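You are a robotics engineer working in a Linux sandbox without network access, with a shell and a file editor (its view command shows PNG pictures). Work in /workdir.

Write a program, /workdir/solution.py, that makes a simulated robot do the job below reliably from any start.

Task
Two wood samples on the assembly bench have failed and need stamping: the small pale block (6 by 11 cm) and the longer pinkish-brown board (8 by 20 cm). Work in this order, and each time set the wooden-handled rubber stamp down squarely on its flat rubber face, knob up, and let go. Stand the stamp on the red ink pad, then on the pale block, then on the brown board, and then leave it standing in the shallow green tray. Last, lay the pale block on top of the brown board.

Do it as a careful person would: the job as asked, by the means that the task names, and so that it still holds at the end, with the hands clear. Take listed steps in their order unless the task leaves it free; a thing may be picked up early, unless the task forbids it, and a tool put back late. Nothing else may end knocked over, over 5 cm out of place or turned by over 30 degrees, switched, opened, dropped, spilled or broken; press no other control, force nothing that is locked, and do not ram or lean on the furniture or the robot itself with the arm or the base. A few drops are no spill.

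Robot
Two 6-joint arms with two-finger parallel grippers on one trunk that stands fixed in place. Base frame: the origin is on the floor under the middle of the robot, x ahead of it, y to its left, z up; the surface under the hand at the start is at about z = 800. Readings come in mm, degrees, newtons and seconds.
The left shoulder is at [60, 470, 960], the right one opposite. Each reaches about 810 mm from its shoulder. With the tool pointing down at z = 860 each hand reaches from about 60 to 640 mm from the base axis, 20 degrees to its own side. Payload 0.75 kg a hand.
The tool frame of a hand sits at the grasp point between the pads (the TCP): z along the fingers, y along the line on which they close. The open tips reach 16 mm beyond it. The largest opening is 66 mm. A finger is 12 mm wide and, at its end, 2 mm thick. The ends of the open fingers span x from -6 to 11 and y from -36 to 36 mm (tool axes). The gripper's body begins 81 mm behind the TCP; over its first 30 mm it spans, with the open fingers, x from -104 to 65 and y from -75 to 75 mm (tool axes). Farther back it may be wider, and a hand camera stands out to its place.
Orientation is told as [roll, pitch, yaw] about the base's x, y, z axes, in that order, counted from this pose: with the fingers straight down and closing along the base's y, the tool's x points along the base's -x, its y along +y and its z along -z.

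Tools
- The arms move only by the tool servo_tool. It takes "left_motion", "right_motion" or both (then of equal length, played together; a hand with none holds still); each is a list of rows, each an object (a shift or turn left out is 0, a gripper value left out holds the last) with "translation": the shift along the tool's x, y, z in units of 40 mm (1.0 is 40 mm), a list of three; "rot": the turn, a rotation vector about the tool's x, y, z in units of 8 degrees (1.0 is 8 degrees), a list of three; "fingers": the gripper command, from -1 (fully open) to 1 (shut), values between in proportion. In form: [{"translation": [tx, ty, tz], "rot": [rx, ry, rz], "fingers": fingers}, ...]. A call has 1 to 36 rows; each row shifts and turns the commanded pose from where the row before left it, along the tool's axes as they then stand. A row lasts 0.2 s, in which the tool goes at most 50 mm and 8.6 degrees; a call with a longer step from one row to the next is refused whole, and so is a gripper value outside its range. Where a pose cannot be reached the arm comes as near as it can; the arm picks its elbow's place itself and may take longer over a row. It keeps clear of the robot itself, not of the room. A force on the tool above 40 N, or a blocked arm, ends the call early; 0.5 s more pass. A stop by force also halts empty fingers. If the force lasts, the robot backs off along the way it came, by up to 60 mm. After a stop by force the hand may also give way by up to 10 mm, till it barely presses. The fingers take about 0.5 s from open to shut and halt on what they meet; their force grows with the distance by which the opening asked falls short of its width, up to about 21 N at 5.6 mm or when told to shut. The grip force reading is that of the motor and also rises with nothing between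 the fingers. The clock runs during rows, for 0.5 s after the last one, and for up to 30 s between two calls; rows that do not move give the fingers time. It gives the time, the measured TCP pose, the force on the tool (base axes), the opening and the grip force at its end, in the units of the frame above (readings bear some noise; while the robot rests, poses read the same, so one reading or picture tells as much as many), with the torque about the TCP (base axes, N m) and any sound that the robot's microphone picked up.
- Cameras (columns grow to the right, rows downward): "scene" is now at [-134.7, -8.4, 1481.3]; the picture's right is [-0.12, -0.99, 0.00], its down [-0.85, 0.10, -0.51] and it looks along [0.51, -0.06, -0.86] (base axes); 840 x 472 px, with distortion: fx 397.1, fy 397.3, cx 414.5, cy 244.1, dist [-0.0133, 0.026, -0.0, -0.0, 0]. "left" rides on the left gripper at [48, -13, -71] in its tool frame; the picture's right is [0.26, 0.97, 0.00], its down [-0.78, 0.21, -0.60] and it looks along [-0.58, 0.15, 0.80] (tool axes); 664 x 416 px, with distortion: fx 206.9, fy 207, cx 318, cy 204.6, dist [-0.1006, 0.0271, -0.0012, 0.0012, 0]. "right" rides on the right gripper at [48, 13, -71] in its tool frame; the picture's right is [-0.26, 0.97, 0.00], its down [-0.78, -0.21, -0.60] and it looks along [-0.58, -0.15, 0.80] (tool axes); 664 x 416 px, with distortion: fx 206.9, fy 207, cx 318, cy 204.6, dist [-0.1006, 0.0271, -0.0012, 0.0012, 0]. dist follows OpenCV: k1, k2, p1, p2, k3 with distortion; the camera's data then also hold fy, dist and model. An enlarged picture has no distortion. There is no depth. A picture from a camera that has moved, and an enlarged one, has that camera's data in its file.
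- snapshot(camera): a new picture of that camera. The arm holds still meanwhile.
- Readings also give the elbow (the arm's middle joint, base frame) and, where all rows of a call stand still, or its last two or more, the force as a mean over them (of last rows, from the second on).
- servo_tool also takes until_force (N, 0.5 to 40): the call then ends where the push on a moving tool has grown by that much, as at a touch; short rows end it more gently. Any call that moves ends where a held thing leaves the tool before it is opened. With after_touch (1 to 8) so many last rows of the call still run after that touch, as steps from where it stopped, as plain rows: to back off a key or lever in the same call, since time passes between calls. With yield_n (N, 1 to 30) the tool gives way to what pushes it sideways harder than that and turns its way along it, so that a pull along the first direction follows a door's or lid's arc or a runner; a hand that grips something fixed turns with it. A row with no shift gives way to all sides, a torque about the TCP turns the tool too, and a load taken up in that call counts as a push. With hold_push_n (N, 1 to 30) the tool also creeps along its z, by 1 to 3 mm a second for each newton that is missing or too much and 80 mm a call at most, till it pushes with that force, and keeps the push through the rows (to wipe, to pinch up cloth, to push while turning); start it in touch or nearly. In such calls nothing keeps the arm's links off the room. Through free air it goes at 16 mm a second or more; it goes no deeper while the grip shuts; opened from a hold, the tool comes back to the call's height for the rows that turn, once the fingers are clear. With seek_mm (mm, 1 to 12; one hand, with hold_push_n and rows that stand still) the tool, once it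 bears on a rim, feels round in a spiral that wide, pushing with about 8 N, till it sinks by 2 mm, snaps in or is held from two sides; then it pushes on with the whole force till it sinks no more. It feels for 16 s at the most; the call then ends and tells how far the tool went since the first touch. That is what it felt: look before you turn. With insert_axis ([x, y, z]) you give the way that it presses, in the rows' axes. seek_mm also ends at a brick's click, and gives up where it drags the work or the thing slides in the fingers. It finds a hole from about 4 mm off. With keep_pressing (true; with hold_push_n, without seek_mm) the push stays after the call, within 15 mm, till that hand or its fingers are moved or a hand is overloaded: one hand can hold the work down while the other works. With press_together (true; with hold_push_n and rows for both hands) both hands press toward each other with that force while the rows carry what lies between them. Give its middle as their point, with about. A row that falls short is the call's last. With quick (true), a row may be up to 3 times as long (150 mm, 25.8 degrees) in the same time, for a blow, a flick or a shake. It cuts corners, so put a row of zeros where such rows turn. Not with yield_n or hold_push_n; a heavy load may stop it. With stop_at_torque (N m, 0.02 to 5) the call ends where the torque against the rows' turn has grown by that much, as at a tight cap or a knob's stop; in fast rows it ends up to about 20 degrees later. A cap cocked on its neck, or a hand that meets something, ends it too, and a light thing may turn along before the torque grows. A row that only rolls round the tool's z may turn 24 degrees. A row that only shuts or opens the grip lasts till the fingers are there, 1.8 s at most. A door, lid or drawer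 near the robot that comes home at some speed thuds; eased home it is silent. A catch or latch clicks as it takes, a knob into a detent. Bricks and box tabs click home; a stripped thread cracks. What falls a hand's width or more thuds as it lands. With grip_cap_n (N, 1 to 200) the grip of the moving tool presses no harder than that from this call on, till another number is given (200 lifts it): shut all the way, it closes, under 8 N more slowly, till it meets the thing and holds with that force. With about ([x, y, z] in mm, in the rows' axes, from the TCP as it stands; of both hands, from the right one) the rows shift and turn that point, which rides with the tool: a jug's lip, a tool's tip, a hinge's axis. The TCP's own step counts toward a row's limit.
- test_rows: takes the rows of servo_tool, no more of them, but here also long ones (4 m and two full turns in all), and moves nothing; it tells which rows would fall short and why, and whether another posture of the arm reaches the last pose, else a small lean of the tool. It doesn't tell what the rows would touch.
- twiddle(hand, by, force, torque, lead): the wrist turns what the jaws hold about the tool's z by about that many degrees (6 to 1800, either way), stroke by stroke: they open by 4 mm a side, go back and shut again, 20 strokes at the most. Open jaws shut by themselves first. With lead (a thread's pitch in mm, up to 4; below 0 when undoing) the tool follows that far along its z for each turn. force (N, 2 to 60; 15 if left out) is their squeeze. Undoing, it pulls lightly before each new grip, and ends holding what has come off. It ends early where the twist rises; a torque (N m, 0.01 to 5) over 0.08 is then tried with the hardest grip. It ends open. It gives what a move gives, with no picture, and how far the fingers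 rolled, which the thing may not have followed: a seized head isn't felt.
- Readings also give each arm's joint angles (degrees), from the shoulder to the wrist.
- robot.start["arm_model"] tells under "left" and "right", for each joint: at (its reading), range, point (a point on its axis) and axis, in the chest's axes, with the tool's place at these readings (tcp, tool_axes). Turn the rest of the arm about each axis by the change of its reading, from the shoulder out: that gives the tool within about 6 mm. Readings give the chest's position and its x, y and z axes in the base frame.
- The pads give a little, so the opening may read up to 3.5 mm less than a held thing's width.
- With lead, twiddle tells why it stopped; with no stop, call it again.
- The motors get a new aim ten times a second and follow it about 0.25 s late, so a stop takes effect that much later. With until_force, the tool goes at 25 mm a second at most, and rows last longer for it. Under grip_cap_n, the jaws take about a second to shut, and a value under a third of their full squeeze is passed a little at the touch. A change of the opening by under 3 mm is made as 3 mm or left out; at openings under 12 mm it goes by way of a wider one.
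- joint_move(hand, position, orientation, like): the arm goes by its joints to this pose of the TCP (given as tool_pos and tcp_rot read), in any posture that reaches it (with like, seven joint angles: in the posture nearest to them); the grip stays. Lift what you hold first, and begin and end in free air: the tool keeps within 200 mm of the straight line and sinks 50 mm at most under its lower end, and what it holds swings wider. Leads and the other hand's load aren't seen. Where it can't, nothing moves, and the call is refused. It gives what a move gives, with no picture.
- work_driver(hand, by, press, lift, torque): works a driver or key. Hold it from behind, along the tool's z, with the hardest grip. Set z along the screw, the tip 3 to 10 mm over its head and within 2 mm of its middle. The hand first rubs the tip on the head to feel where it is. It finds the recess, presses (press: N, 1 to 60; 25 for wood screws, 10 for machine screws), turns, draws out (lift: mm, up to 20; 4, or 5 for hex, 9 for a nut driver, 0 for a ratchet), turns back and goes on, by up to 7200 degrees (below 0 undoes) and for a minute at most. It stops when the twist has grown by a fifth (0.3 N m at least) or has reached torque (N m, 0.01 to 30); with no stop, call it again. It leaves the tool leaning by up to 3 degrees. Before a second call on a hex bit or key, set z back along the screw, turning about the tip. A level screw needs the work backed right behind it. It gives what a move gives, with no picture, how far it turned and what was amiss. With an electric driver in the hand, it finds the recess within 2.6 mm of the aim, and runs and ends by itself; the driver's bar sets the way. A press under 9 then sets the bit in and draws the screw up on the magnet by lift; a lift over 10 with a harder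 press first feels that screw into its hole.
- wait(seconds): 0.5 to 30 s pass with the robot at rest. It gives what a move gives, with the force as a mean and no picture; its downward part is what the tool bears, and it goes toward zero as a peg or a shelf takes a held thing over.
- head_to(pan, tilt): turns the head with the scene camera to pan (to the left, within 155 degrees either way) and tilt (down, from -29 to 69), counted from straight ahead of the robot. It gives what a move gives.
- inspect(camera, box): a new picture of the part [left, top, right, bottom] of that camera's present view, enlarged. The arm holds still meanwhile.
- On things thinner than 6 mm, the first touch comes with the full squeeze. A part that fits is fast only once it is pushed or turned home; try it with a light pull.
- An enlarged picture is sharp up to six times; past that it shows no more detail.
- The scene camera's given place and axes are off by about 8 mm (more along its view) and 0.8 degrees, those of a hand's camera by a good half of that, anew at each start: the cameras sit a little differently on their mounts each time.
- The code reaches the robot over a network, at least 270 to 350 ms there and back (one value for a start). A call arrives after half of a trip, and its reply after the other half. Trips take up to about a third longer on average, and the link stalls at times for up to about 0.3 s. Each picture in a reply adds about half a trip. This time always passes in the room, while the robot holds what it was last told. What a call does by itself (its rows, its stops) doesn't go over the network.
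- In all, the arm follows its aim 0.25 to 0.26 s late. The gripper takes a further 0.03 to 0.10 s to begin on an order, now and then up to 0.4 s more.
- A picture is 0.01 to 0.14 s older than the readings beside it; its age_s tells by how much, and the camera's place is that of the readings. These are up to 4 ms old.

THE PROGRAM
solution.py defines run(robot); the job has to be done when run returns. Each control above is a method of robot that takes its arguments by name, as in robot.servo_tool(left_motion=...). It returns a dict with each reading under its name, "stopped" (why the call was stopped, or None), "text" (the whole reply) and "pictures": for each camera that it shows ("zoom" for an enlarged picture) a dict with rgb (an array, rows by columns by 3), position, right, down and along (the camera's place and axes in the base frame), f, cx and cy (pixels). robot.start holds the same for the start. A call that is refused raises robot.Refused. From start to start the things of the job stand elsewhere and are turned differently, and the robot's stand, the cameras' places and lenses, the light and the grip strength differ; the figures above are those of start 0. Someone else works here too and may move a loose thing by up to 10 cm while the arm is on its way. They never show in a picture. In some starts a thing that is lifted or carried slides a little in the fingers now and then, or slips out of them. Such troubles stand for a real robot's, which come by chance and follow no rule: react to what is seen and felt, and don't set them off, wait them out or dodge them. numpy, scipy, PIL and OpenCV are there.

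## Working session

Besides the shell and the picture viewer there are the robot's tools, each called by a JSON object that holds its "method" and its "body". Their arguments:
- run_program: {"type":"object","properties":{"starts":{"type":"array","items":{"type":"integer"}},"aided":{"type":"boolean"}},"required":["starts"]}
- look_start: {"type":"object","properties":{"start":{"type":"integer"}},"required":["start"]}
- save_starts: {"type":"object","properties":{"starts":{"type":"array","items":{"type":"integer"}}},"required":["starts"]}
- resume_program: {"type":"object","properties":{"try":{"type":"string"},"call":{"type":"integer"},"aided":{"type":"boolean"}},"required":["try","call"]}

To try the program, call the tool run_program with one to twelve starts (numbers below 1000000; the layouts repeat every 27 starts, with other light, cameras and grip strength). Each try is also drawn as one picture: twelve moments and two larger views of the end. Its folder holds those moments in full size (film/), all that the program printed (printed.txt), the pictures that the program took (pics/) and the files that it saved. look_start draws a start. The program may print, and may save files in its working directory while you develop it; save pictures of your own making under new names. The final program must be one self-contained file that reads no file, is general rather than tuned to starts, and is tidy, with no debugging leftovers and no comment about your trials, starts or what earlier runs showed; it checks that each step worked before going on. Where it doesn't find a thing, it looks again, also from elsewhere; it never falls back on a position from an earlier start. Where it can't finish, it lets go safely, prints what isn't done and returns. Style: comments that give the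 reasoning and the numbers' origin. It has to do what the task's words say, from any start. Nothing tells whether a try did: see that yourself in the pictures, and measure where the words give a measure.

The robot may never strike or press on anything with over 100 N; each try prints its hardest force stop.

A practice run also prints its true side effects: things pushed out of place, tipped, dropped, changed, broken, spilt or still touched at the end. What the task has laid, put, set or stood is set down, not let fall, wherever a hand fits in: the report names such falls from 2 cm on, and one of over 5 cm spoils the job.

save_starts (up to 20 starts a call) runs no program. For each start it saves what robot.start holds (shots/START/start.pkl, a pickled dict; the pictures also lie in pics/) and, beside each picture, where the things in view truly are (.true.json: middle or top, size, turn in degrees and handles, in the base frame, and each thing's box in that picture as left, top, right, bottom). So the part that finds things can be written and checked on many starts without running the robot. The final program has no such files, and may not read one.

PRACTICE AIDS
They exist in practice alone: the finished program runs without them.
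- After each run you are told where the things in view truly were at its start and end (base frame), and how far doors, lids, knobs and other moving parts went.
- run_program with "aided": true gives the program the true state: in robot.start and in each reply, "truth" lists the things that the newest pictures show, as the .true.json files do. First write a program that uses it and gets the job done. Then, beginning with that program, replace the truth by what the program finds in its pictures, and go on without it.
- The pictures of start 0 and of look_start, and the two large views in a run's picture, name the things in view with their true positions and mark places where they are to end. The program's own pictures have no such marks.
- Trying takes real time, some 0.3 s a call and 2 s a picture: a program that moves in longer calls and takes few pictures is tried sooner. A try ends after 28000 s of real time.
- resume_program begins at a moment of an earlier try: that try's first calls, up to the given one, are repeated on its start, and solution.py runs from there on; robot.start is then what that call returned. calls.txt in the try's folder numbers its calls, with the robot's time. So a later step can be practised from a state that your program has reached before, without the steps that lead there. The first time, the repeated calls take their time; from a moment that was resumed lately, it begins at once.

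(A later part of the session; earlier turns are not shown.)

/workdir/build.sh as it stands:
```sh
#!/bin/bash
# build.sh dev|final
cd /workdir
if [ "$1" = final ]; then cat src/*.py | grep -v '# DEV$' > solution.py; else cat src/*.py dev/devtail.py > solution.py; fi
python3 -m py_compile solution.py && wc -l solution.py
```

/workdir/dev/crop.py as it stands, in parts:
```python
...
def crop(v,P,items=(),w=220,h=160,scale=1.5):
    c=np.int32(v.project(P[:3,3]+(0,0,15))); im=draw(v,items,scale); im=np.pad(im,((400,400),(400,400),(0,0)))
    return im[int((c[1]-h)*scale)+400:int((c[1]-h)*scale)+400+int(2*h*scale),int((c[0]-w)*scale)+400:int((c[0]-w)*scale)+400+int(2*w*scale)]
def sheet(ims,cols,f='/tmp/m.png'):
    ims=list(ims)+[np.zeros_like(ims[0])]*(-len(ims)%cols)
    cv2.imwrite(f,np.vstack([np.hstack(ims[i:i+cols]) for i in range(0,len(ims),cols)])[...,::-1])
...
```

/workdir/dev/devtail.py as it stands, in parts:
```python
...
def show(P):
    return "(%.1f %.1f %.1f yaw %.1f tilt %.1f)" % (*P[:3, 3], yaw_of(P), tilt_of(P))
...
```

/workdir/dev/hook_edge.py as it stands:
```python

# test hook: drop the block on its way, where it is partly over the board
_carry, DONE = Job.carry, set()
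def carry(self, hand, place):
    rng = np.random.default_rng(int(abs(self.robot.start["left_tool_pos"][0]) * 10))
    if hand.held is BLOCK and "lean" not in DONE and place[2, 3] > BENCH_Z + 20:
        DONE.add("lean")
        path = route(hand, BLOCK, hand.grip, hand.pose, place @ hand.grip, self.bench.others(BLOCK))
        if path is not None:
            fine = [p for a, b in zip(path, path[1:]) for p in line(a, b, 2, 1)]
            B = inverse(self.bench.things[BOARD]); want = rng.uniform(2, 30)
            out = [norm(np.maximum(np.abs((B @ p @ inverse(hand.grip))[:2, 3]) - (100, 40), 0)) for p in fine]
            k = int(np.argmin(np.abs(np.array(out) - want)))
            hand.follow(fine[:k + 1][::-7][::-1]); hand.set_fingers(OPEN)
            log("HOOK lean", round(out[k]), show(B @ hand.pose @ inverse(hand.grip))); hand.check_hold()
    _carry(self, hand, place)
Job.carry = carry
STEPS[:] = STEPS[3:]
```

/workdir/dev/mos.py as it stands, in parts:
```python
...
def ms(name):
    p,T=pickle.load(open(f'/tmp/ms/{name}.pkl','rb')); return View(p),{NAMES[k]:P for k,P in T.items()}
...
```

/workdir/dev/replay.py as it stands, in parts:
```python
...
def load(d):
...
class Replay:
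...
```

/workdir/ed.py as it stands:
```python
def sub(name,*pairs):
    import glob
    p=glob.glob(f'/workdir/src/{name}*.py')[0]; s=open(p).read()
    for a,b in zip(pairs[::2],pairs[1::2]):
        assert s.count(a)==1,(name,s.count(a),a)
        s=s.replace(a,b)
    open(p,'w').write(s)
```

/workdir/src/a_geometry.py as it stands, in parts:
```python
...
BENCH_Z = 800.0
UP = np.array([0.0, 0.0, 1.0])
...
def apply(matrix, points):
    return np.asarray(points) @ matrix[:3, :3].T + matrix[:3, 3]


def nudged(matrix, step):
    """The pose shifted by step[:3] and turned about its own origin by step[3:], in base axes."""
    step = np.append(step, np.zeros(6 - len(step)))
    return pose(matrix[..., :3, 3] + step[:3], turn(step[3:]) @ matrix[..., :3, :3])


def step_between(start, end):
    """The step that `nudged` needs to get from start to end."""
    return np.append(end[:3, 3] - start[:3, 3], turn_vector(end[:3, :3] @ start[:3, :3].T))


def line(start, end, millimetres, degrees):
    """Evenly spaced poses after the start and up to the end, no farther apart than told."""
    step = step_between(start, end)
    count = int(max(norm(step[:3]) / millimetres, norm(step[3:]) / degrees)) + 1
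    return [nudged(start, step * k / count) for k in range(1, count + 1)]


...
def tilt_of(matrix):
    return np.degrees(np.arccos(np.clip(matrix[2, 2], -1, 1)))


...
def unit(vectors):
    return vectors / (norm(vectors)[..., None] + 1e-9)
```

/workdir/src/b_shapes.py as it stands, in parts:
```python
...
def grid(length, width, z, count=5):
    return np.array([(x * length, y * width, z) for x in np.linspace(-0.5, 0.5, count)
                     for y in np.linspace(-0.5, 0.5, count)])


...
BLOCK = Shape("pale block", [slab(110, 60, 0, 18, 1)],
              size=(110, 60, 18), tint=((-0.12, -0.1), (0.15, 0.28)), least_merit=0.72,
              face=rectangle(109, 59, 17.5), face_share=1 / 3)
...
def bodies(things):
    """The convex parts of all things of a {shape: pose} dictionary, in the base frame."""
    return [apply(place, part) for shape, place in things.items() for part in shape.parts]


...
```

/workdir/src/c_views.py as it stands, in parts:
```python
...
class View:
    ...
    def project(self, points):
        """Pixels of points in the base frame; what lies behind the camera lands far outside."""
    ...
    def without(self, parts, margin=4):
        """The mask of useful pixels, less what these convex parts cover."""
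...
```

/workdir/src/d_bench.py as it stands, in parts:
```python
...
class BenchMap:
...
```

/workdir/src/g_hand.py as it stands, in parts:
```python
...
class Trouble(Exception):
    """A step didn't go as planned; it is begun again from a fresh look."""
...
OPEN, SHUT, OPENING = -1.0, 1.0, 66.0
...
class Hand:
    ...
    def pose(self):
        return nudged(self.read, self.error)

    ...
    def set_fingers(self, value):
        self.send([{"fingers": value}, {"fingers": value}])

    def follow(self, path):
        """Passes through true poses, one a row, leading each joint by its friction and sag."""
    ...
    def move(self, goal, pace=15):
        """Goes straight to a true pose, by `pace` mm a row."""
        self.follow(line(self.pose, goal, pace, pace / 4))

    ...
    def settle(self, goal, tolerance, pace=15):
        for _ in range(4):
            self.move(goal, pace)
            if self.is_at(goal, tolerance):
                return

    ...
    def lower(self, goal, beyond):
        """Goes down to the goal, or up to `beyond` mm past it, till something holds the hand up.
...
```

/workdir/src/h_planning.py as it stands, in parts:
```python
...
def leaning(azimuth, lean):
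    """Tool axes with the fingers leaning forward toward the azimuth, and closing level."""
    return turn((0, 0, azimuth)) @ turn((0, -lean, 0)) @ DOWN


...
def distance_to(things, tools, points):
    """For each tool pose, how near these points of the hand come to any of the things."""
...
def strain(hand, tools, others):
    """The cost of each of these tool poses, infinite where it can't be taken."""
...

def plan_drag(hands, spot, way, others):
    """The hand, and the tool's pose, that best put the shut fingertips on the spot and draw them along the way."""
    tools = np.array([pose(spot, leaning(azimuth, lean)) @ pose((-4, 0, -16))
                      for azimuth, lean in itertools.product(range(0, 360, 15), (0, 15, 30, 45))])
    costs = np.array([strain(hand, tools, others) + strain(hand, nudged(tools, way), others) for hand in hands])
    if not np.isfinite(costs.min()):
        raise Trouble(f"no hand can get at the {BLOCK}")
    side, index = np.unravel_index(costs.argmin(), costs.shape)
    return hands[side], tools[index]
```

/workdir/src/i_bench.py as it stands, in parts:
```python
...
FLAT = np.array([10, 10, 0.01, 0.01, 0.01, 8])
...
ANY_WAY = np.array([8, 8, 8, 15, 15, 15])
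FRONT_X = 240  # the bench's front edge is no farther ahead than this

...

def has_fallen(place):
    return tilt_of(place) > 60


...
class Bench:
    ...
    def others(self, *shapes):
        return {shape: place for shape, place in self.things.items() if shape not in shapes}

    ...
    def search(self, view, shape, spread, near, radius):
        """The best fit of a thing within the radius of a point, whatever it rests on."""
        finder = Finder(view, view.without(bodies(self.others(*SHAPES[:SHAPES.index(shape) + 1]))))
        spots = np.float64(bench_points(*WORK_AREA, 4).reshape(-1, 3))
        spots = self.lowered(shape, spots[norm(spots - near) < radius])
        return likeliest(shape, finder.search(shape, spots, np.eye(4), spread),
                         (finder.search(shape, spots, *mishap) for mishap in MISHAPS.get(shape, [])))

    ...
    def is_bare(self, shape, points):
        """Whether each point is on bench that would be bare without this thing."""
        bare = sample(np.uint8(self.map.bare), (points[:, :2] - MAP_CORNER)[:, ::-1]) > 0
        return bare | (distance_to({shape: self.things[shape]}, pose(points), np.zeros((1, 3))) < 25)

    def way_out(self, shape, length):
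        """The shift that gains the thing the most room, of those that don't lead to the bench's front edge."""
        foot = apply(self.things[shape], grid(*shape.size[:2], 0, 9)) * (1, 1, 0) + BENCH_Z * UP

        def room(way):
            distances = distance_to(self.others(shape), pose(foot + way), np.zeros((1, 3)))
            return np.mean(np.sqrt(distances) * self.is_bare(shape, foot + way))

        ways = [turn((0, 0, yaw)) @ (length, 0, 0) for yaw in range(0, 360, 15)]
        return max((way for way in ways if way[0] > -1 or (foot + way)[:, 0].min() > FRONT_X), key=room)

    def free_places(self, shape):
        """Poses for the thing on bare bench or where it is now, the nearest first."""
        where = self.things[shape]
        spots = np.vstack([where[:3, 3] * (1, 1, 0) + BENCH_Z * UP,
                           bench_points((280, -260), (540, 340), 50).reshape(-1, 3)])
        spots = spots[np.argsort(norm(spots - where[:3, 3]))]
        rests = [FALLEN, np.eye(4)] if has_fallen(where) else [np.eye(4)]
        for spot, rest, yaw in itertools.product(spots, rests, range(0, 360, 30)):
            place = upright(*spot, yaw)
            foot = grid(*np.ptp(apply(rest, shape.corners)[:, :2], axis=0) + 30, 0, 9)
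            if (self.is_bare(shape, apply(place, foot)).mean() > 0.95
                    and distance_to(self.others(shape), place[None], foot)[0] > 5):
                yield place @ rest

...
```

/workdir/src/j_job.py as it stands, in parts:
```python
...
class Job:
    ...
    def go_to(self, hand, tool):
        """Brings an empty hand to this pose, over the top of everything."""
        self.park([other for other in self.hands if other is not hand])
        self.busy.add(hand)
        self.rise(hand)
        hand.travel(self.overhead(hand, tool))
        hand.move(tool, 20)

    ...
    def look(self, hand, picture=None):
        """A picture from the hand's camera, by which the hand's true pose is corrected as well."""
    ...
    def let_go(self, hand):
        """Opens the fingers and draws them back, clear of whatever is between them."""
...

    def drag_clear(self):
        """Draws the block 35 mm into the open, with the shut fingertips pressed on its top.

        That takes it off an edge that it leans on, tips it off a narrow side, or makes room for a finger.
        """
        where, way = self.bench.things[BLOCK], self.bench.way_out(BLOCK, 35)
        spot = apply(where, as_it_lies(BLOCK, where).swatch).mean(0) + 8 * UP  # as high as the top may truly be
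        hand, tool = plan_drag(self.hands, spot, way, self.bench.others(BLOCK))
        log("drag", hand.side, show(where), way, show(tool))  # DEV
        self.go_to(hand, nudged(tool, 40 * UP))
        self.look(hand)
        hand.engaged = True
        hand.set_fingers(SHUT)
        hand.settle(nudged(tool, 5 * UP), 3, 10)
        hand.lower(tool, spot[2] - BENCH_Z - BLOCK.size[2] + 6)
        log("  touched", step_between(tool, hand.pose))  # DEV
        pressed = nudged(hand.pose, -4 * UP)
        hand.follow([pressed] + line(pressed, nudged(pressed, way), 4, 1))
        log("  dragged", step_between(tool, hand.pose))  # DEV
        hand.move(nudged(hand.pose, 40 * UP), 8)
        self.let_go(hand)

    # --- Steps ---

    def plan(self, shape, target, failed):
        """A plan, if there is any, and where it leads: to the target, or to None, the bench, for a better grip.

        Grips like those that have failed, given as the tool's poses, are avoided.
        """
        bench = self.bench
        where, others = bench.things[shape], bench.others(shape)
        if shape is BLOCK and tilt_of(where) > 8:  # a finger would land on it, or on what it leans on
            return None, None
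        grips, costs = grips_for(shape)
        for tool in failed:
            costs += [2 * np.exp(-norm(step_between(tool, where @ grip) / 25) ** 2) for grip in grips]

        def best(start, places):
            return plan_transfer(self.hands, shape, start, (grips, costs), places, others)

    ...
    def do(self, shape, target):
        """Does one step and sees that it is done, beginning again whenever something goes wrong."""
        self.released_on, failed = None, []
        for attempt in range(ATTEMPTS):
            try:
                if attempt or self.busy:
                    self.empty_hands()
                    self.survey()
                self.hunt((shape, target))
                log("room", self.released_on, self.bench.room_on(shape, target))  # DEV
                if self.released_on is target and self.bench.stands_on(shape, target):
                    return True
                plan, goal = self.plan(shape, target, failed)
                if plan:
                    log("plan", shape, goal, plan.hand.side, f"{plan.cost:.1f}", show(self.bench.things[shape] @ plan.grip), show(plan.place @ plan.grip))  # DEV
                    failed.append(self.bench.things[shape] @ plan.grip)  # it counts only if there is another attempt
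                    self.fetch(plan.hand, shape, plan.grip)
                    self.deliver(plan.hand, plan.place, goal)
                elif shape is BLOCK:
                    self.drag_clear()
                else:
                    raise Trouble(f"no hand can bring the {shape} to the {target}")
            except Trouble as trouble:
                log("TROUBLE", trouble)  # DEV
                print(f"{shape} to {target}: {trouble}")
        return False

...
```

```bash
cd /workdir; cat > /tmp/e.py <<'EOF'
from ed import sub
import re
s=open('/workdir/src/j_job.py').read()
old=s[s.index('    def drag_clear(self):'):s.index('    # --- Steps ---')]
sub('j_', old, '''    def push_clear(self):
        """Brings the block 40 mm into the open with the shut fingertips, where it can't be gripped as it lies.

        Lying flat, it is drawn by its top. A tilted one would only wedge under that, so it is pushed
        from behind its highest edge: off what it leans on, or over from its narrow side.
        """
        where, way = self.bench.things[BLOCK], self.bench.way_out(BLOCK)
        corners = apply(where, BLOCK.corners)
        spot = np.average(corners, 0, np.exp(corners[:, 2] / 10))  # the middle of what is highest
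        run_up, press = (((spot - corners) @ way).max() + 15, 0) if is_tilted(where) else (0, 4)
        spot, stroke = np.append((spot - run_up * way)[:2], corners[:, 2].max() + 5), (run_up + 40) * way
        hand, tool = plan_push(self.hands, spot, stroke, self.bench.others(BLOCK))
        log("drag", hand.side, show(where), stroke, show(tool))  # DEV
        self.go_to(hand, nudged(tool, 40 * UP))
        self.look(hand)
        hand.engaged = True
        hand.set_fingers(SHUT)
        hand.settle(nudged(tool, 5 * UP), 3, 10)
        hand.lower(tool, 16)  # 11 mm down the block's thickness is still over what it leans on
        log("  touched", step_between(tool, hand.pose))  # DEV
        start = nudged(hand.pose, -press * UP)
        hand.follow([start] + line(start, nudged(start, stroke), 5, 1))
        log("  dragged", step_between(tool, hand.pose))  # DEV
        hand.move(nudged(hand.pose, 40 * UP), 8)
        self.let_go(hand)

''', 'self.drag_clear()', 'self.push_clear()',
'shape is BLOCK and tilt_of(where) > 8:', 'shape is BLOCK and is_tilted(where):')
s=open('/workdir/src/i_bench.py').read()
old=s[s.index('    def way_out(self'):s.index('    def free_places(')]
sub('i_', old, '''    def way_out(self, shape):
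        """The direction in which the thing gains the most room: along a side, or if it is tilted, its slope."""
        where = self.things[shape]
        axes = (where[:3, 2:3] if is_tilted(where) else where[:3, :2]).T
        foot = apply(where, grid(*shape.size[:2], 0, 9)) * (1, 1, 0) + BENCH_Z * UP

        def room(way):
            points = foot + 40 * way
            distances = distance_to(self.others(shape), pose(points), np.zeros((1, 3)))
            return np.mean(np.sqrt(distances) * self.is_bare(shape, points) * (points[:, 0] > FRONT_X))

        return max(unit(np.vstack([axes, -axes]) * (1, 1, 0)), key=room)

''', '''def has_fallen(place):
''', '''def is_tilted(place):
    return tilt_of(place) > 7  # with one end on the lowest of the things, the block slopes by 9 degrees


def has_fallen(place):
''', "FRONT_X = 240  # the bench's front edge is no farther ahead than this", "FRONT_X = 215  # about where the bench's front edge is")
s=open('/workdir/src/h_planning.py').read()
old=s[s.index('def plan_drag('):]
sub('h_', old, '''def plan_push(hands, spot, stroke, others):
    """The hand, and the tool's pose, that best put the shut fingertips at the spot and make the stroke."""
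    tools = np.array([pose(spot, leaning(azimuth, lean)) @ pose((-4, 0, -16))
                      for azimuth, lean in itertools.product(range(0, 360, 15), (0, 15, 30))])
    costs = np.array([strain(hand, tools, others) + strain(hand, nudged(tools, stroke), others) for hand in hands])
    if not np.isfinite(costs.min()):
        raise Trouble(f"no hand can get at the {BLOCK}")
    side, index = np.unravel_index(costs.argmin(), costs.shape)
    return hands[side], tools[index]
''')
print("ok")
EOF
PYTHONPATH=/workdir python3 /tmp/e.py; cat > /tmp/b3.py <<'EOF'
exec(open('/workdir/dev/mos.py').read())
exec(open('/workdir/dev/replay.py').read().split("if __name__")[0])
ims=[]
def log(*a): pass
class Stop(Exception): pass
_pp=plan_push
def plan_push(hands,spot,stroke,others):
    hand,tool=_pp(hands,spot,stroke,others); print(run,spot,stroke,hand.side,tool[:3,2],flush=True)
    a,c=np.int32(v.project(np.array([spot,spot+stroke])-16*UP)); cv2.arrowedLine(v.rgb,tuple(a),tuple(c),(255,0,0),2); raise Stop
for run in sys.argv[2:]:
    v,T=ms('e'+run); R=Replay(load('023_start'+run)); job=Job(R); b=job.bench; b.things=dict(T); P=b.things.pop(BLOCK); t=time.time()
    f=b.search(v,BLOCK,FLAT,P[:3,3],130); b.things[BLOCK]=f.pose; b.map=BenchMap(v, v.without(bodies(b.things), 6))
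    with suppress(Stop): job.push_clear()
    ims.append(crop(v,f.pose,w=200,h=160,scale=1))
sheet(ims,3,sys.argv[1])
EOF
python3 /tmp/b3.py /tmp/m.png 4001 4002 4003 4004 4005 4007 4008 4009 4010 2>&1 | tail -20
```

```text
ok
4001 [291.87 100.31 823.  ] [ 6.77 39.42  0.  ] left [ 0.  0. -1.]
4002 [365.71 142.45 823.  ] [ 1.12 39.98  0.  ] left [ 0.  0. -1.]
4003 [306.74 193.91 862.53] [-2.23 72.33  0.  ] left [ 0.  0. -1.]
4004 [336.4   76.51 823.  ] [39.44  6.68 -0.  ] left [ 0.  0. -1.]
4005 [319.96 200.32 823.  ] [ 8.93 38.99 -0.  ] left [ 0.  0. -1.]
4007 [317.36 209.96 865.  ] [15.07 62.2  -0.  ] left [ 0.  0. -1.]
4008 [ 347.53 -148.78  858.65] [19.61 69.47  0.  ] right [ 0.18  0.18 -0.97]
4009 [296.49  67.16 851.09] [-39.8   52.13   0.  ] left [ 0.  0. -1.]
4010 [339.61 -28.47 865.  ] [-6.5  63.67  0.  ] left [ 0.13 -0.22 -0.97]
```

View /tmp/m.png

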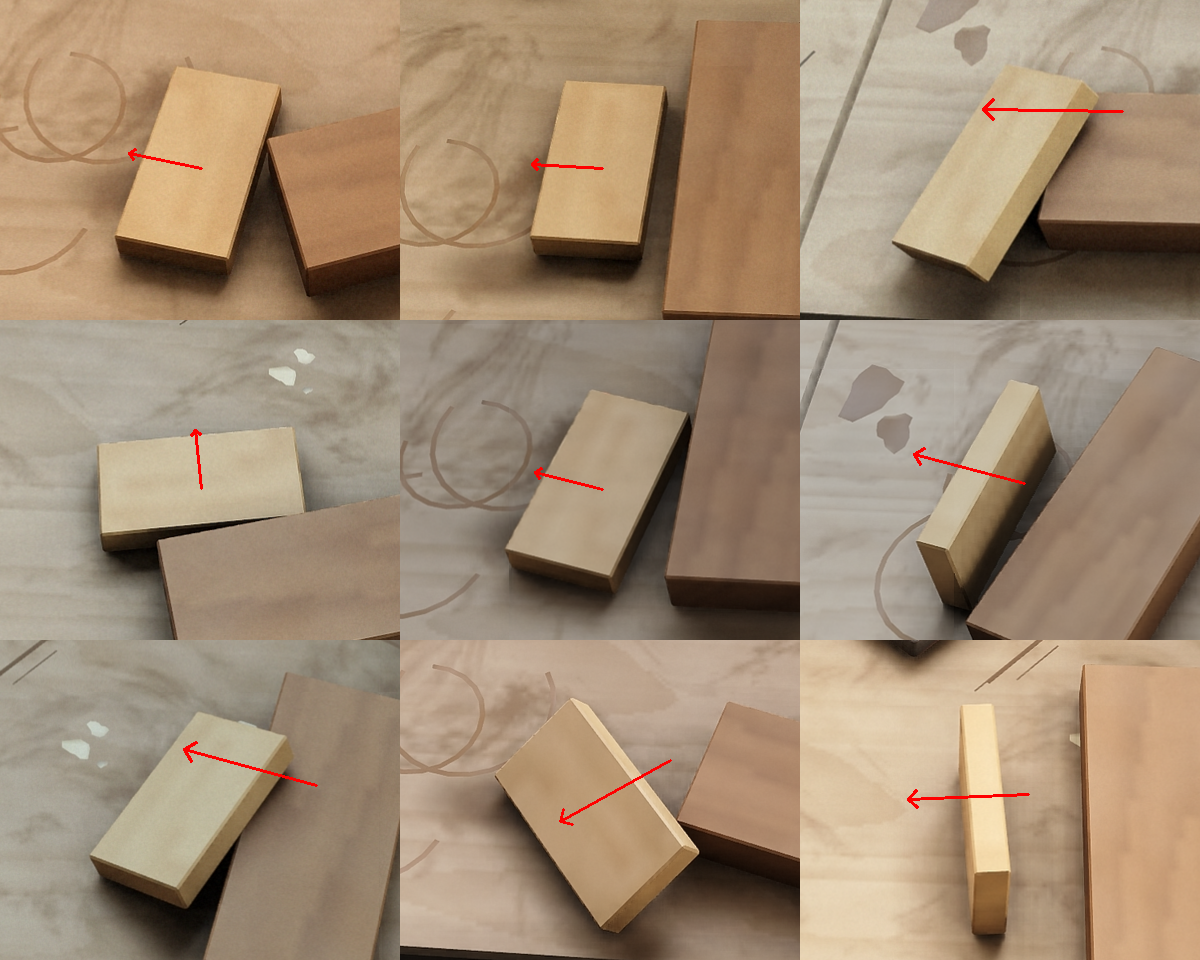

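```bash
cd /workdir; sed -i 's|np.exp(corners\[:, 2\] / 10))|np.exp(corners[:, 2] / 20))|' src/j_job.py; grep -n "np.exp(corners" src/j_job.py; sed -i 's/want = rng.uniform(2, 30)/want = rng.uniform(3, 17)/' dev/hook_edge.py; ./build.sh dev; cat dev/hook_edge.py >> solution.py; python3 -m py_compile solution.py && echo ok
```

```text
255:        spot = np.average(corners, 0, np.exp(corners[:, 2] / 20))  # the middle of what is highest
1621 solution.py
ok
```

{"method": "run_program", "body": {"starts": [4003,4007,4008,4009,4010,4011,4012]}}

```text
start 4003: the program ran to its end; ended at 392 s after 231 calls; force stops 0; side effects: none; picture: runs/025_start4003/film.png
truly, at the start (base frame, mm): rubber stamp middle [426.0, 241.0, 839.0], turned 146.0 degrees; ink pad top [543.0, 251.0, 814.0], turned -175.0 degrees; ash test piece middle [260.0, 383.0, 809.0], turned -150.0 degrees; walnut sample board middle [288.0, 130.0, 815.0], turned -88.0 degrees; kit tray top [601.0, 56.0, 804.0], turned -169.0 degrees; stool leg middle [500.0, -470.0, 814.0], turned -90.0 degrees; stool leg middle [550.0, -470.0, 814.0], turned -90.0 degrees; stool leg middle [600.0, -470.0, 814.0], turned -90.0 degrees; carpenter pencil middle [475.0, 577.0, 803.0], turned -92.0 degrees; ink pad middle [546.0, 215.0, 808.0], turned -175.0 degrees; pencilled panel middle [590.0, -720.0, 808.0], turned 0.0 degrees; moisture meter power button middle [570.0, 679.0, 836.0], slid to -0.0 (shut 0.0, open 5.0); moisture meter middle [570.0, 701.0, 814.0], turned 0.0 degrees; beech dowel middle [670.0, 610.0, 805.0], turned -80.0 degrees
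truly, at the end (base frame, mm): rubber stamp middle [602.0, 55.0, 843.0], turned 11.0 degrees; ink pad top [543.0, 251.0, 814.0], turned -175.0 degrees; ash test piece middle [272.0, 264.0, 827.0], turned 157.0 degrees; walnut sample board middle [288.0, 130.0, 815.0], turned -88.0 degrees; kit tray top [601.0, 56.0, 804.0], turned -169.0 degrees; stool leg middle [500.0, -470.0, 814.0], turned -90.0 degrees; carpenter pencil middle [475.0, 577.0, 803.0], turned -92.0 degrees; stool leg middle [550.0, -470.0, 814.0], turned -90.0 degrees
truly, parts that move: moisture meter power button slides from 0 (shut) to 5 (open) mm: -0 at the start, -0 to -0 on the way, -0 at the end; abrasives drawer slides from 0 (shut) to 312 (open) mm: 0 at the start, 0 to 0 on the way, 0 at the end; palm sander run button slides from 0 (shut) to 5 (open) mm: -0 at the start, -0 to -0 on the way, -0 at the end; cordless driver trigger slides from 0 (shut) to 5 (open) mm: -0 at the start, -0 to -0 on the way, -0 at the end; palm sander pad turns from 0 (shut) to 360 (open) degrees: 0 at the start, 0 to 0 on the way, 0 at the end; cordless driver direction slider slides from 0 (shut) to 12 (open) mm: -0 at the start, -0 to -0 on the way, -0 at the end; bits drawer slides from 0 (shut) to 312 (open) mm: 0 at the start, 0 to 0 on the way, 0 at the end
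pale block to brown board: the pale block isn't in the fingers
Not done: pale block on brown board

start 4007: the program ran to its end; ended at 314 s after 161 calls; force stops 0; side effects: none; picture: runs/025_start4007/film.png
truly, at the start (base frame, mm): rubber stamp middle [414.0, 313.0, 839.0], turned 111.0 degrees; ink pad top [561.0, 238.0, 814.0], turned 17.0 degrees; ash test piece middle [296.0, 390.0, 809.0], turned -177.0 degrees; walnut sample board middle [314.0, 152.0, 815.0], turned -21.0 degrees; kit tray top [544.0, -28.0, 804.0], turned -119.0 degrees; stool leg middle [500.0, -470.0, 814.0], turned -90.0 degrees; stool leg middle [550.0, -470.0, 814.0], turned -90.0 degrees; stool leg middle [600.0, -470.0, 814.0], turned -90.0 degrees; carpenter pencil middle [475.0, 577.0, 803.0], turned -92.0 degrees; ink pad middle [551.0, 273.0, 808.0], turned 17.0 degrees; pencilled panel middle [590.0, -720.0, 808.0], turned 0.0 degrees; moisture meter power button middle [570.0, 702.0, 836.0], slid to -0.0 (shut 0.0, open 5.0)
truly, at the end (base frame, mm): rubber stamp middle [545.0, -28.0, 843.0], turned -120.0 degrees; ink pad top [561.0, 238.0, 814.0], turned 17.0 degrees; ash test piece middle [316.0, 150.0, 839.0], turned 158.0 degrees; walnut sample board middle [314.0, 152.0, 815.0], turned -21.0 degrees; kit tray top [544.0, -28.0, 804.0], turned -119.0 degrees; stool leg middle [500.0, -470.0, 814.0], turned -90.0 degrees; carpenter pencil middle [475.0, 577.0, 803.0], turned -92.0 degrees; stool leg middle [550.0, -470.0, 814.0], turned -90.0 degrees; clamps drawer middle [390.0, -435.0, 668.0], slid to 0.0 (shut 0.0, open 312.0)
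truly, parts that move: moisture meter power button slides from 0 (shut) to 5 (open) mm: -0 at the start, -0 to -0 on the way, -0 at the end; clamps drawer slides from 0 (shut) to 312 (open) mm: 0 at the start, 0 to 0 on the way, 0 at the end; bits drawer slides from 0 (shut) to 312 (open) mm: 0 at the start, 0 to 0 on the way, 0 at the end; cordless driver trigger slides from 0 (shut) to 5 (open) mm: -0 at the start, -0 to -0 on the way, -0 at the end; abrasives drawer slides from 0 (shut) to 312 (open) mm: 0 at the start, 0 to 0 on the way, 0 at the end; palm sander run button slides from 0 (shut) to 5 (open) mm: -0 at the start, -0 to -0 on the way, -0 at the end; cordless driver direction slider slides from 0 (shut) to 12 (open) mm: -0 at the start, -0 to -0 on the way, -0 at the end; palm sander pad turns from 0 (shut) to 360 (open) degrees: 0 at the start, 0 to 0 on the way, 0 at the end
pale block to brown board: the pale block isn't in the fingers

start 4008: the program ran to its end; ended at 361 s after 217 calls; force stops 0; side effects: none; picture: runs/025_start4008/film.png
truly, at the start (base frame, mm): rubber stamp middle [380.0, -14.0, 839.0], turned -44.0 degrees; ink pad top [609.0, 43.0, 814.0], turned 24.0 degrees; ash test piece middle [308.0, 207.0, 809.0], turned 53.0 degrees; walnut sample board middle [351.0, -147.0, 815.0], turned 165.0 degrees; kit tray top [471.0, -282.0, 804.0], turned -179.0 degrees; kit tray middle [471.0, -282.0, 815.0], turned -179.0 degrees; ink pad middle [594.0, 76.0, 808.0], turned 24.0 degrees; stool leg middle [500.0, -470.0, 814.0], turned -90.0 degrees; moisture meter power button middle [570.0, 450.0, 836.0], slid to -0.0 (shut 0.0, open 5.0); palm sander run button middle [738.0, 90.0, 900.0],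 slid to -0.0 (shut 0.0, open 5.0)
truly, at the end (base frame, mm): rubber stamp middle [475.0, -282.0, 843.0], turned 1.0 degrees; ink pad top [609.0, 43.0, 814.0], turned 24.0 degrees; ash test piece middle [349.0, -155.0, 839.0], turned -13.0 degrees; walnut sample board middle [349.0, -155.0, 815.0], turned 167.0 degrees; kit tray top [471.0, -282.0, 804.0], turned -179.0 degrees; stool leg middle [500.0, -470.0, 814.0], turned -90.0 degrees; carpenter pencil middle [475.0, 577.0, 803.0], turned -92.0 degrees; kit tray middle [471.0, -282.0, 815.0], turned -179.0 degrees; stool leg middle [550.0, -470.0, 814.0], turned -90.0 degrees; moisture meter power button middle [570.0, 450.0, 836.0], slid to -0.0 (shut 0.0, open 5.0); moisture meter middle [570.0, 472.0, 814.0], turned 0.0 degrees; clamps drawer middle [390.0, -435.0, 668.0], slid to 0.0 (shut 0.0, open 312.0)
truly, parts that move: moisture meter power button slides from 0 (shut) to 5 (open) mm: -0 at the start, -0 to -0 on the way, -0 at the end; palm sander run button slides from 0 (shut) to 5 (open) mm: -0 at the start, -0 to -0 on the way, -0 at the end; clamps drawer slides from 0 (shut) to 312 (open) mm: 0 at the start, 0 to 0 on the way, 0 at the end; abrasives drawer slides from 0 (shut) to 312 (open) mm: 0 at the start, 0 to 0 on the way, 0 at the end; palm sander pad turns from 0 (shut) to 360 (open) degrees: 0 at the start, 0 to 0 on the way, 0 at the end
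pale block to brown board: the pale block isn't in the fingers
pale block to brown board: the brown board isn't where it was

start 4009: the program ran to its end; ended at 294 s after 166 calls; force stops 0; side effects: none; picture: runs/025_start4009/film.png
truly, at the start (base frame, mm): rubber stamp middle [314.0, 136.0, 839.0], turned 167.0 degrees; ink pad top [636.0, 159.0, 814.0], turned 82.0 degrees; ash test piece middle [285.0, 279.0, 809.0], turned -5.0 degrees; walnut sample board middle [278.0, -31.0, 815.0], turned -105.0 degrees; kit tray top [605.0, -67.0, 804.0], turned 89.0 degrees; kit tray middle [605.0, -67.0, 815.0], turned 89.0 degrees; ink pad middle [600.0, 164.0, 808.0], turned 82.0 degrees; carpenter pencil middle [475.0, 577.0, 803.0], turned -92.0 degrees; moisture meter power button middle [570.0, 570.0, 836.0], slid to -0.0 (shut 0.0, open 5.0); palm sander run button middle [738.0, 90.0, 900.0], slid to -0.0 (shut 0.0, open 5.0)
truly, at the end (base frame, mm): rubber stamp middle [607.0, -65.0, 843.0], turned 90.0 degrees; ink pad top [636.0, 159.0, 814.0], turned 82.0 degrees; ash test piece middle [277.0, -31.0, 839.0], turned 75.0 degrees; walnut sample board middle [278.0, -31.0, 815.0], turned -105.0 degrees; kit tray top [605.0, -67.0, 804.0], turned 89.0 degrees; stool leg middle [500.0, -470.0, 814.0], turned -90.0 degrees; carpenter pencil middle [475.0, 577.0, 803.0], turned -92.0 degrees; stool leg middle [550.0, -470.0, 814.0], turned -90.0 degrees; moisture meter power button middle [570.0, 570.0, 836.0], slid to -0.0 (shut 0.0, open 5.0); clamps drawer middle [390.0, -435.0, 668.0], slid to 0.0 (shut 0.0, open 312.0)
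truly, parts that move: moisture meter power button slides from 0 (shut) to 5 (open) mm: -0 at the start, -0 to -0 on the way, -0 at the end; palm sander run button slides from 0 (shut) to 5 (open) mm: -0 at the start, -0 to -0 on the way, -0 at the end; clamps drawer slides from 0 (shut) to 312 (open) mm: 0 at the start, 0 to 0 on the way, 0 at the end; abrasives drawer slides from 0 (shut) to 312 (open) mm: 0 at the start, 0 to 0 on the way, 0 at the end; palm sander pad turns from 0 (shut) to 360 (open) degrees: 0 at the start, 0 to 0 on the way, 0 at the end; cordless driver trigger slides from 0 (shut) to 5 (open) mm: -0 at the start, -0 to -0 on the way, -0 at the end; cordless driver direction slider slides from 0 (shut) to 12 (open) mm: -0 at the start, -0 to -0 on the way, -0 at the end; bits drawer slides from 0 (shut) to 312 (open) mm: 0 at the start, 0 to 0 on the way, 0 at the end
pale block to brown board: the pale block isn't in the fingers

start 4010: the program ran to its end; ended at 329 s after 195 calls; force stops 0; side effects: none; picture: runs/025_start4010/film.png
truly, at the start (base frame, mm): rubber stamp middle [395.0, 34.0, 839.0], turned 117.0 degrees; ink pad top [537.0, 52.0, 814.0], turned -132.0 degrees; ash test piece middle [384.0, 149.0, 809.0], turned -126.0 degrees; walnut sample board middle [350.0, -104.0, 815.0], turned 0.0 degrees; kit tray top [462.0, -273.0, 804.0], turned -116.0 degrees; kit tray middle [462.0, -273.0, 815.0], turned -116.0 degrees; ink pad middle [564.0, 28.0, 808.0], turned -132.0 degrees
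truly, at the end (base frame, mm): rubber stamp middle [465.0, -272.0, 843.0], turned 64.0 degrees; ink pad top [537.0, 52.0, 814.0], turned -132.0 degrees; ash test piece middle [350.0, -107.0, 839.0], turned -178.0 degrees; walnut sample board middle [351.0, -109.0, 815.0], turned 2.0 degrees; kit tray top [462.0, -273.0, 804.0], turned -116.0 degrees; carpenter pencil middle [475.0, 527.0, 803.0], turned -92.0 degrees; stool leg middle [500.0, -520.0, 814.0], turned -90.0 degrees; kit tray middle [462.0, -273.0, 815.0], turned -116.0 degrees; stool leg middle [550.0, -520.0, 814.0], turned -90.0 degrees; moisture meter power button middle [570.0, 426.0, 836.0], slid to -0.0 (shut 0.0, open 5.0); moisture meter middle [570.0, 448.0, 814.0], turned 0.0 degrees; clamps drawer middle [390.0, -485.0, 668.0], slid to 0.0 (shut 0.0, open 312.0)
truly, parts that move: moisture meter power button slides from 0 (shut) to 5 (open) mm: -0 at the start, -0 to -0 on the way, -0 at the end; clamps drawer slides from 0 (shut) to 312 (open) mm: 0 at the start, 0 to 0 on the way, 0 at the end; abrasives drawer slides from 0 (shut) to 312 (open) mm: 0 at the start, 0 to 0 on the way, 0 at the end; palm sander run button slides from 0 (shut) to 5 (open) mm: -0 at the start, -0 to -0 on the way, -0 at the end; palm sander pad turns from 0 (shut) to 360 (open) degrees: 0 at the start, 0 to 0 on the way, 0 at the end; cordless driver trigger slides from 0 (shut) to 5 (open) mm: -0 at the start, -0 to -0 on the way, -0 at the end
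pale block to brown board: the pale block isn't in the fingers
pale block to brown board: the brown board isn't where it was

start 4011: the program ran to its end; ended at 454 s after 247 calls; force stops 0; side effects: none; picture: runs/025_start4011/film.png
truly, at the start (base frame, mm): rubber stamp middle [445.0, 113.0, 839.0], turned 132.0 degrees; ink pad top [603.0, 118.0, 814.0], turned 161.0 degrees; ash test piece middle [440.0, 268.0, 809.0], turned -45.0 degrees; walnut sample board middle [280.0, -29.0, 815.0], turned -70.0 degrees; kit tray top [471.0, -186.0, 804.0], turned 135.0 degrees; kit tray middle [471.0, -186.0, 815.0], turned 135.0 degrees; ink pad middle [591.0, 84.0, 808.0], turned 161.0 degrees
truly, at the end (base frame, mm): rubber stamp middle [474.0, -186.0, 843.0], turned 134.0 degrees; ink pad top [603.0, 118.0, 814.0], turned 161.0 degrees; ash test piece middle [335.0, 47.0, 809.0], turned -73.0 degrees; walnut sample board middle [283.0, -31.0, 815.0], turned -71.0 degrees; kit tray top [471.0, -186.0, 804.0], turned 135.0 degrees; stool leg middle [500.0, -470.0, 814.0], turned -90.0 degrees; carpenter pencil middle [475.0, 577.0, 803.0], turned -92.0 degrees; stool leg middle [550.0, -470.0, 814.0], turned -90.0 degrees; clamps drawer middle [390.0, -435.0, 668.0], slid to 0.0 (shut 0.0, open 312.0)
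truly, parts that move: clamps drawer slides from 0 (shut) to 312 (open) mm: 0 at the start, 0 to 0 on the way, 0 at the end; abrasives drawer slides from 0 (shut) to 312 (open) mm: 0 at the start, 0 to 0 on the way, 0 at the end; palm sander run button slides from 0 (shut) to 5 (open) mm: -0 at the start, -0 to -0 on the way, -0 at the end; palm sander pad turns from 0 (shut) to 360 (open) degrees: 0 at the start, 0 to 0 on the way, 0 at the end; cordless driver trigger slides from 0 (shut) to 5 (open) mm: -0 at the start, -0 to -0 on the way, -0 at the end; cordless driver direction slider slides from 0 (shut) to 12 (open) mm: -0 at the start, -0 to -0 on the way, -0 at the end; moisture meter power button slides from 0 (shut) to 5 (open) mm: -0 at the start, -0 to -0 on the way, -0 at the end; bits drawer slides from 0 (shut) to 312 (open) mm: 0 at the start, 0 to 0 on the way, 0 at the end
pale block to brown board: the pale block isn't in the fingers
Not done: pale block on brown board

start 4012: the program ran to its end; ended at 274 s after 161 calls; force stops 0; side effects: none; picture: runs/025_start4012/film.png
truly, at the start (base frame, mm): rubber stamp middle [496.0, 292.0, 839.0], turned -97.0 degrees; ink pad top [589.0, 261.0, 814.0], turned -109.0 degrees; ash test piece middle [376.0, 345.0, 809.0], turned 41.0 degrees; walnut sample board middle [305.0, 183.0, 815.0], turned -167.0 degrees; kit tray top [453.0, -45.0, 804.0], turned -100.0 degrees; kit tray middle [453.0, -45.0, 815.0], turned -100.0 degrees; carpenter pencil middle [475.0, 577.0, 803.0], turned -92.0 degrees; moisture meter power button middle [570.0, 656.0, 836.0], slid to -0.0 (shut 0.0, open 5.0); ink pad middle [623.0, 249.0, 808.0], turned -109.0 degrees; bits drawer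 middle [390.0, 625.0, 668.0], slid to 0.0 (shut 0.0, open 312.0); moisture meter middle [570.0, 678.0, 814.0], turned 0.0 degrees
truly, at the end (base frame, mm): rubber stamp middle [454.0, -45.0, 843.0], turned -100.0 degrees; ink pad top [589.0, 261.0, 814.0], turned -109.0 degrees; ash test piece middle [306.0, 182.0, 839.0], turned 14.0 degrees; walnut sample board middle [305.0, 183.0, 815.0], turned -167.0 degrees; kit tray top [453.0, -45.0, 804.0], turned -100.0 degrees; stool leg middle [500.0, -470.0, 814.0], turned -90.0 degrees; carpenter pencil middle [475.0, 577.0, 803.0], turned -92.0 degrees; stool leg middle [550.0, -470.0, 814.0], turned -90.0 degrees; clamps drawer middle [390.0, -435.0, 668.0], slid to 0.0 (shut 0.0, open 312.0)
truly, parts that move: moisture meter power button slides from 0 (shut) to 5 (open) mm: -0 at the start, -0 to -0 on the way, -0 at the end; bits drawer slides from 0 (shut) to 312 (open) mm: 0 at the start, 0 to 0 on the way, 0 at the end; clamps drawer slides from 0 (shut) to 312 (open) mm: 0 at the start, 0 to 0 on the way, 0 at the end; cordless driver trigger slides from 0 (shut) to 5 (open) mm: -0 at the start, -0 to -0 on the way, -0 at the end; cordless driver direction slider slides from 0 (shut) to 12 (open) mm: -0 at the start, -0 to -0 on the way, -0 at the end; palm sander run button slides from 0 (shut) to 5 (open) mm: -0 at the start, -0 to -0 on the way, -0 at the end; abrasives drawer slides from 0 (shut) to 312 (open) mm: 0 at the start, 0 to 0 on the way, 0 at the end; palm sander pad turns from 0 (shut) to 360 (open) degrees: 0 at the start, 0 to 0 on the way, 0 at the end
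pale block to brown board: the pale block isn't where it was
pale block to brown board: the pale block isn't in the fingers
```

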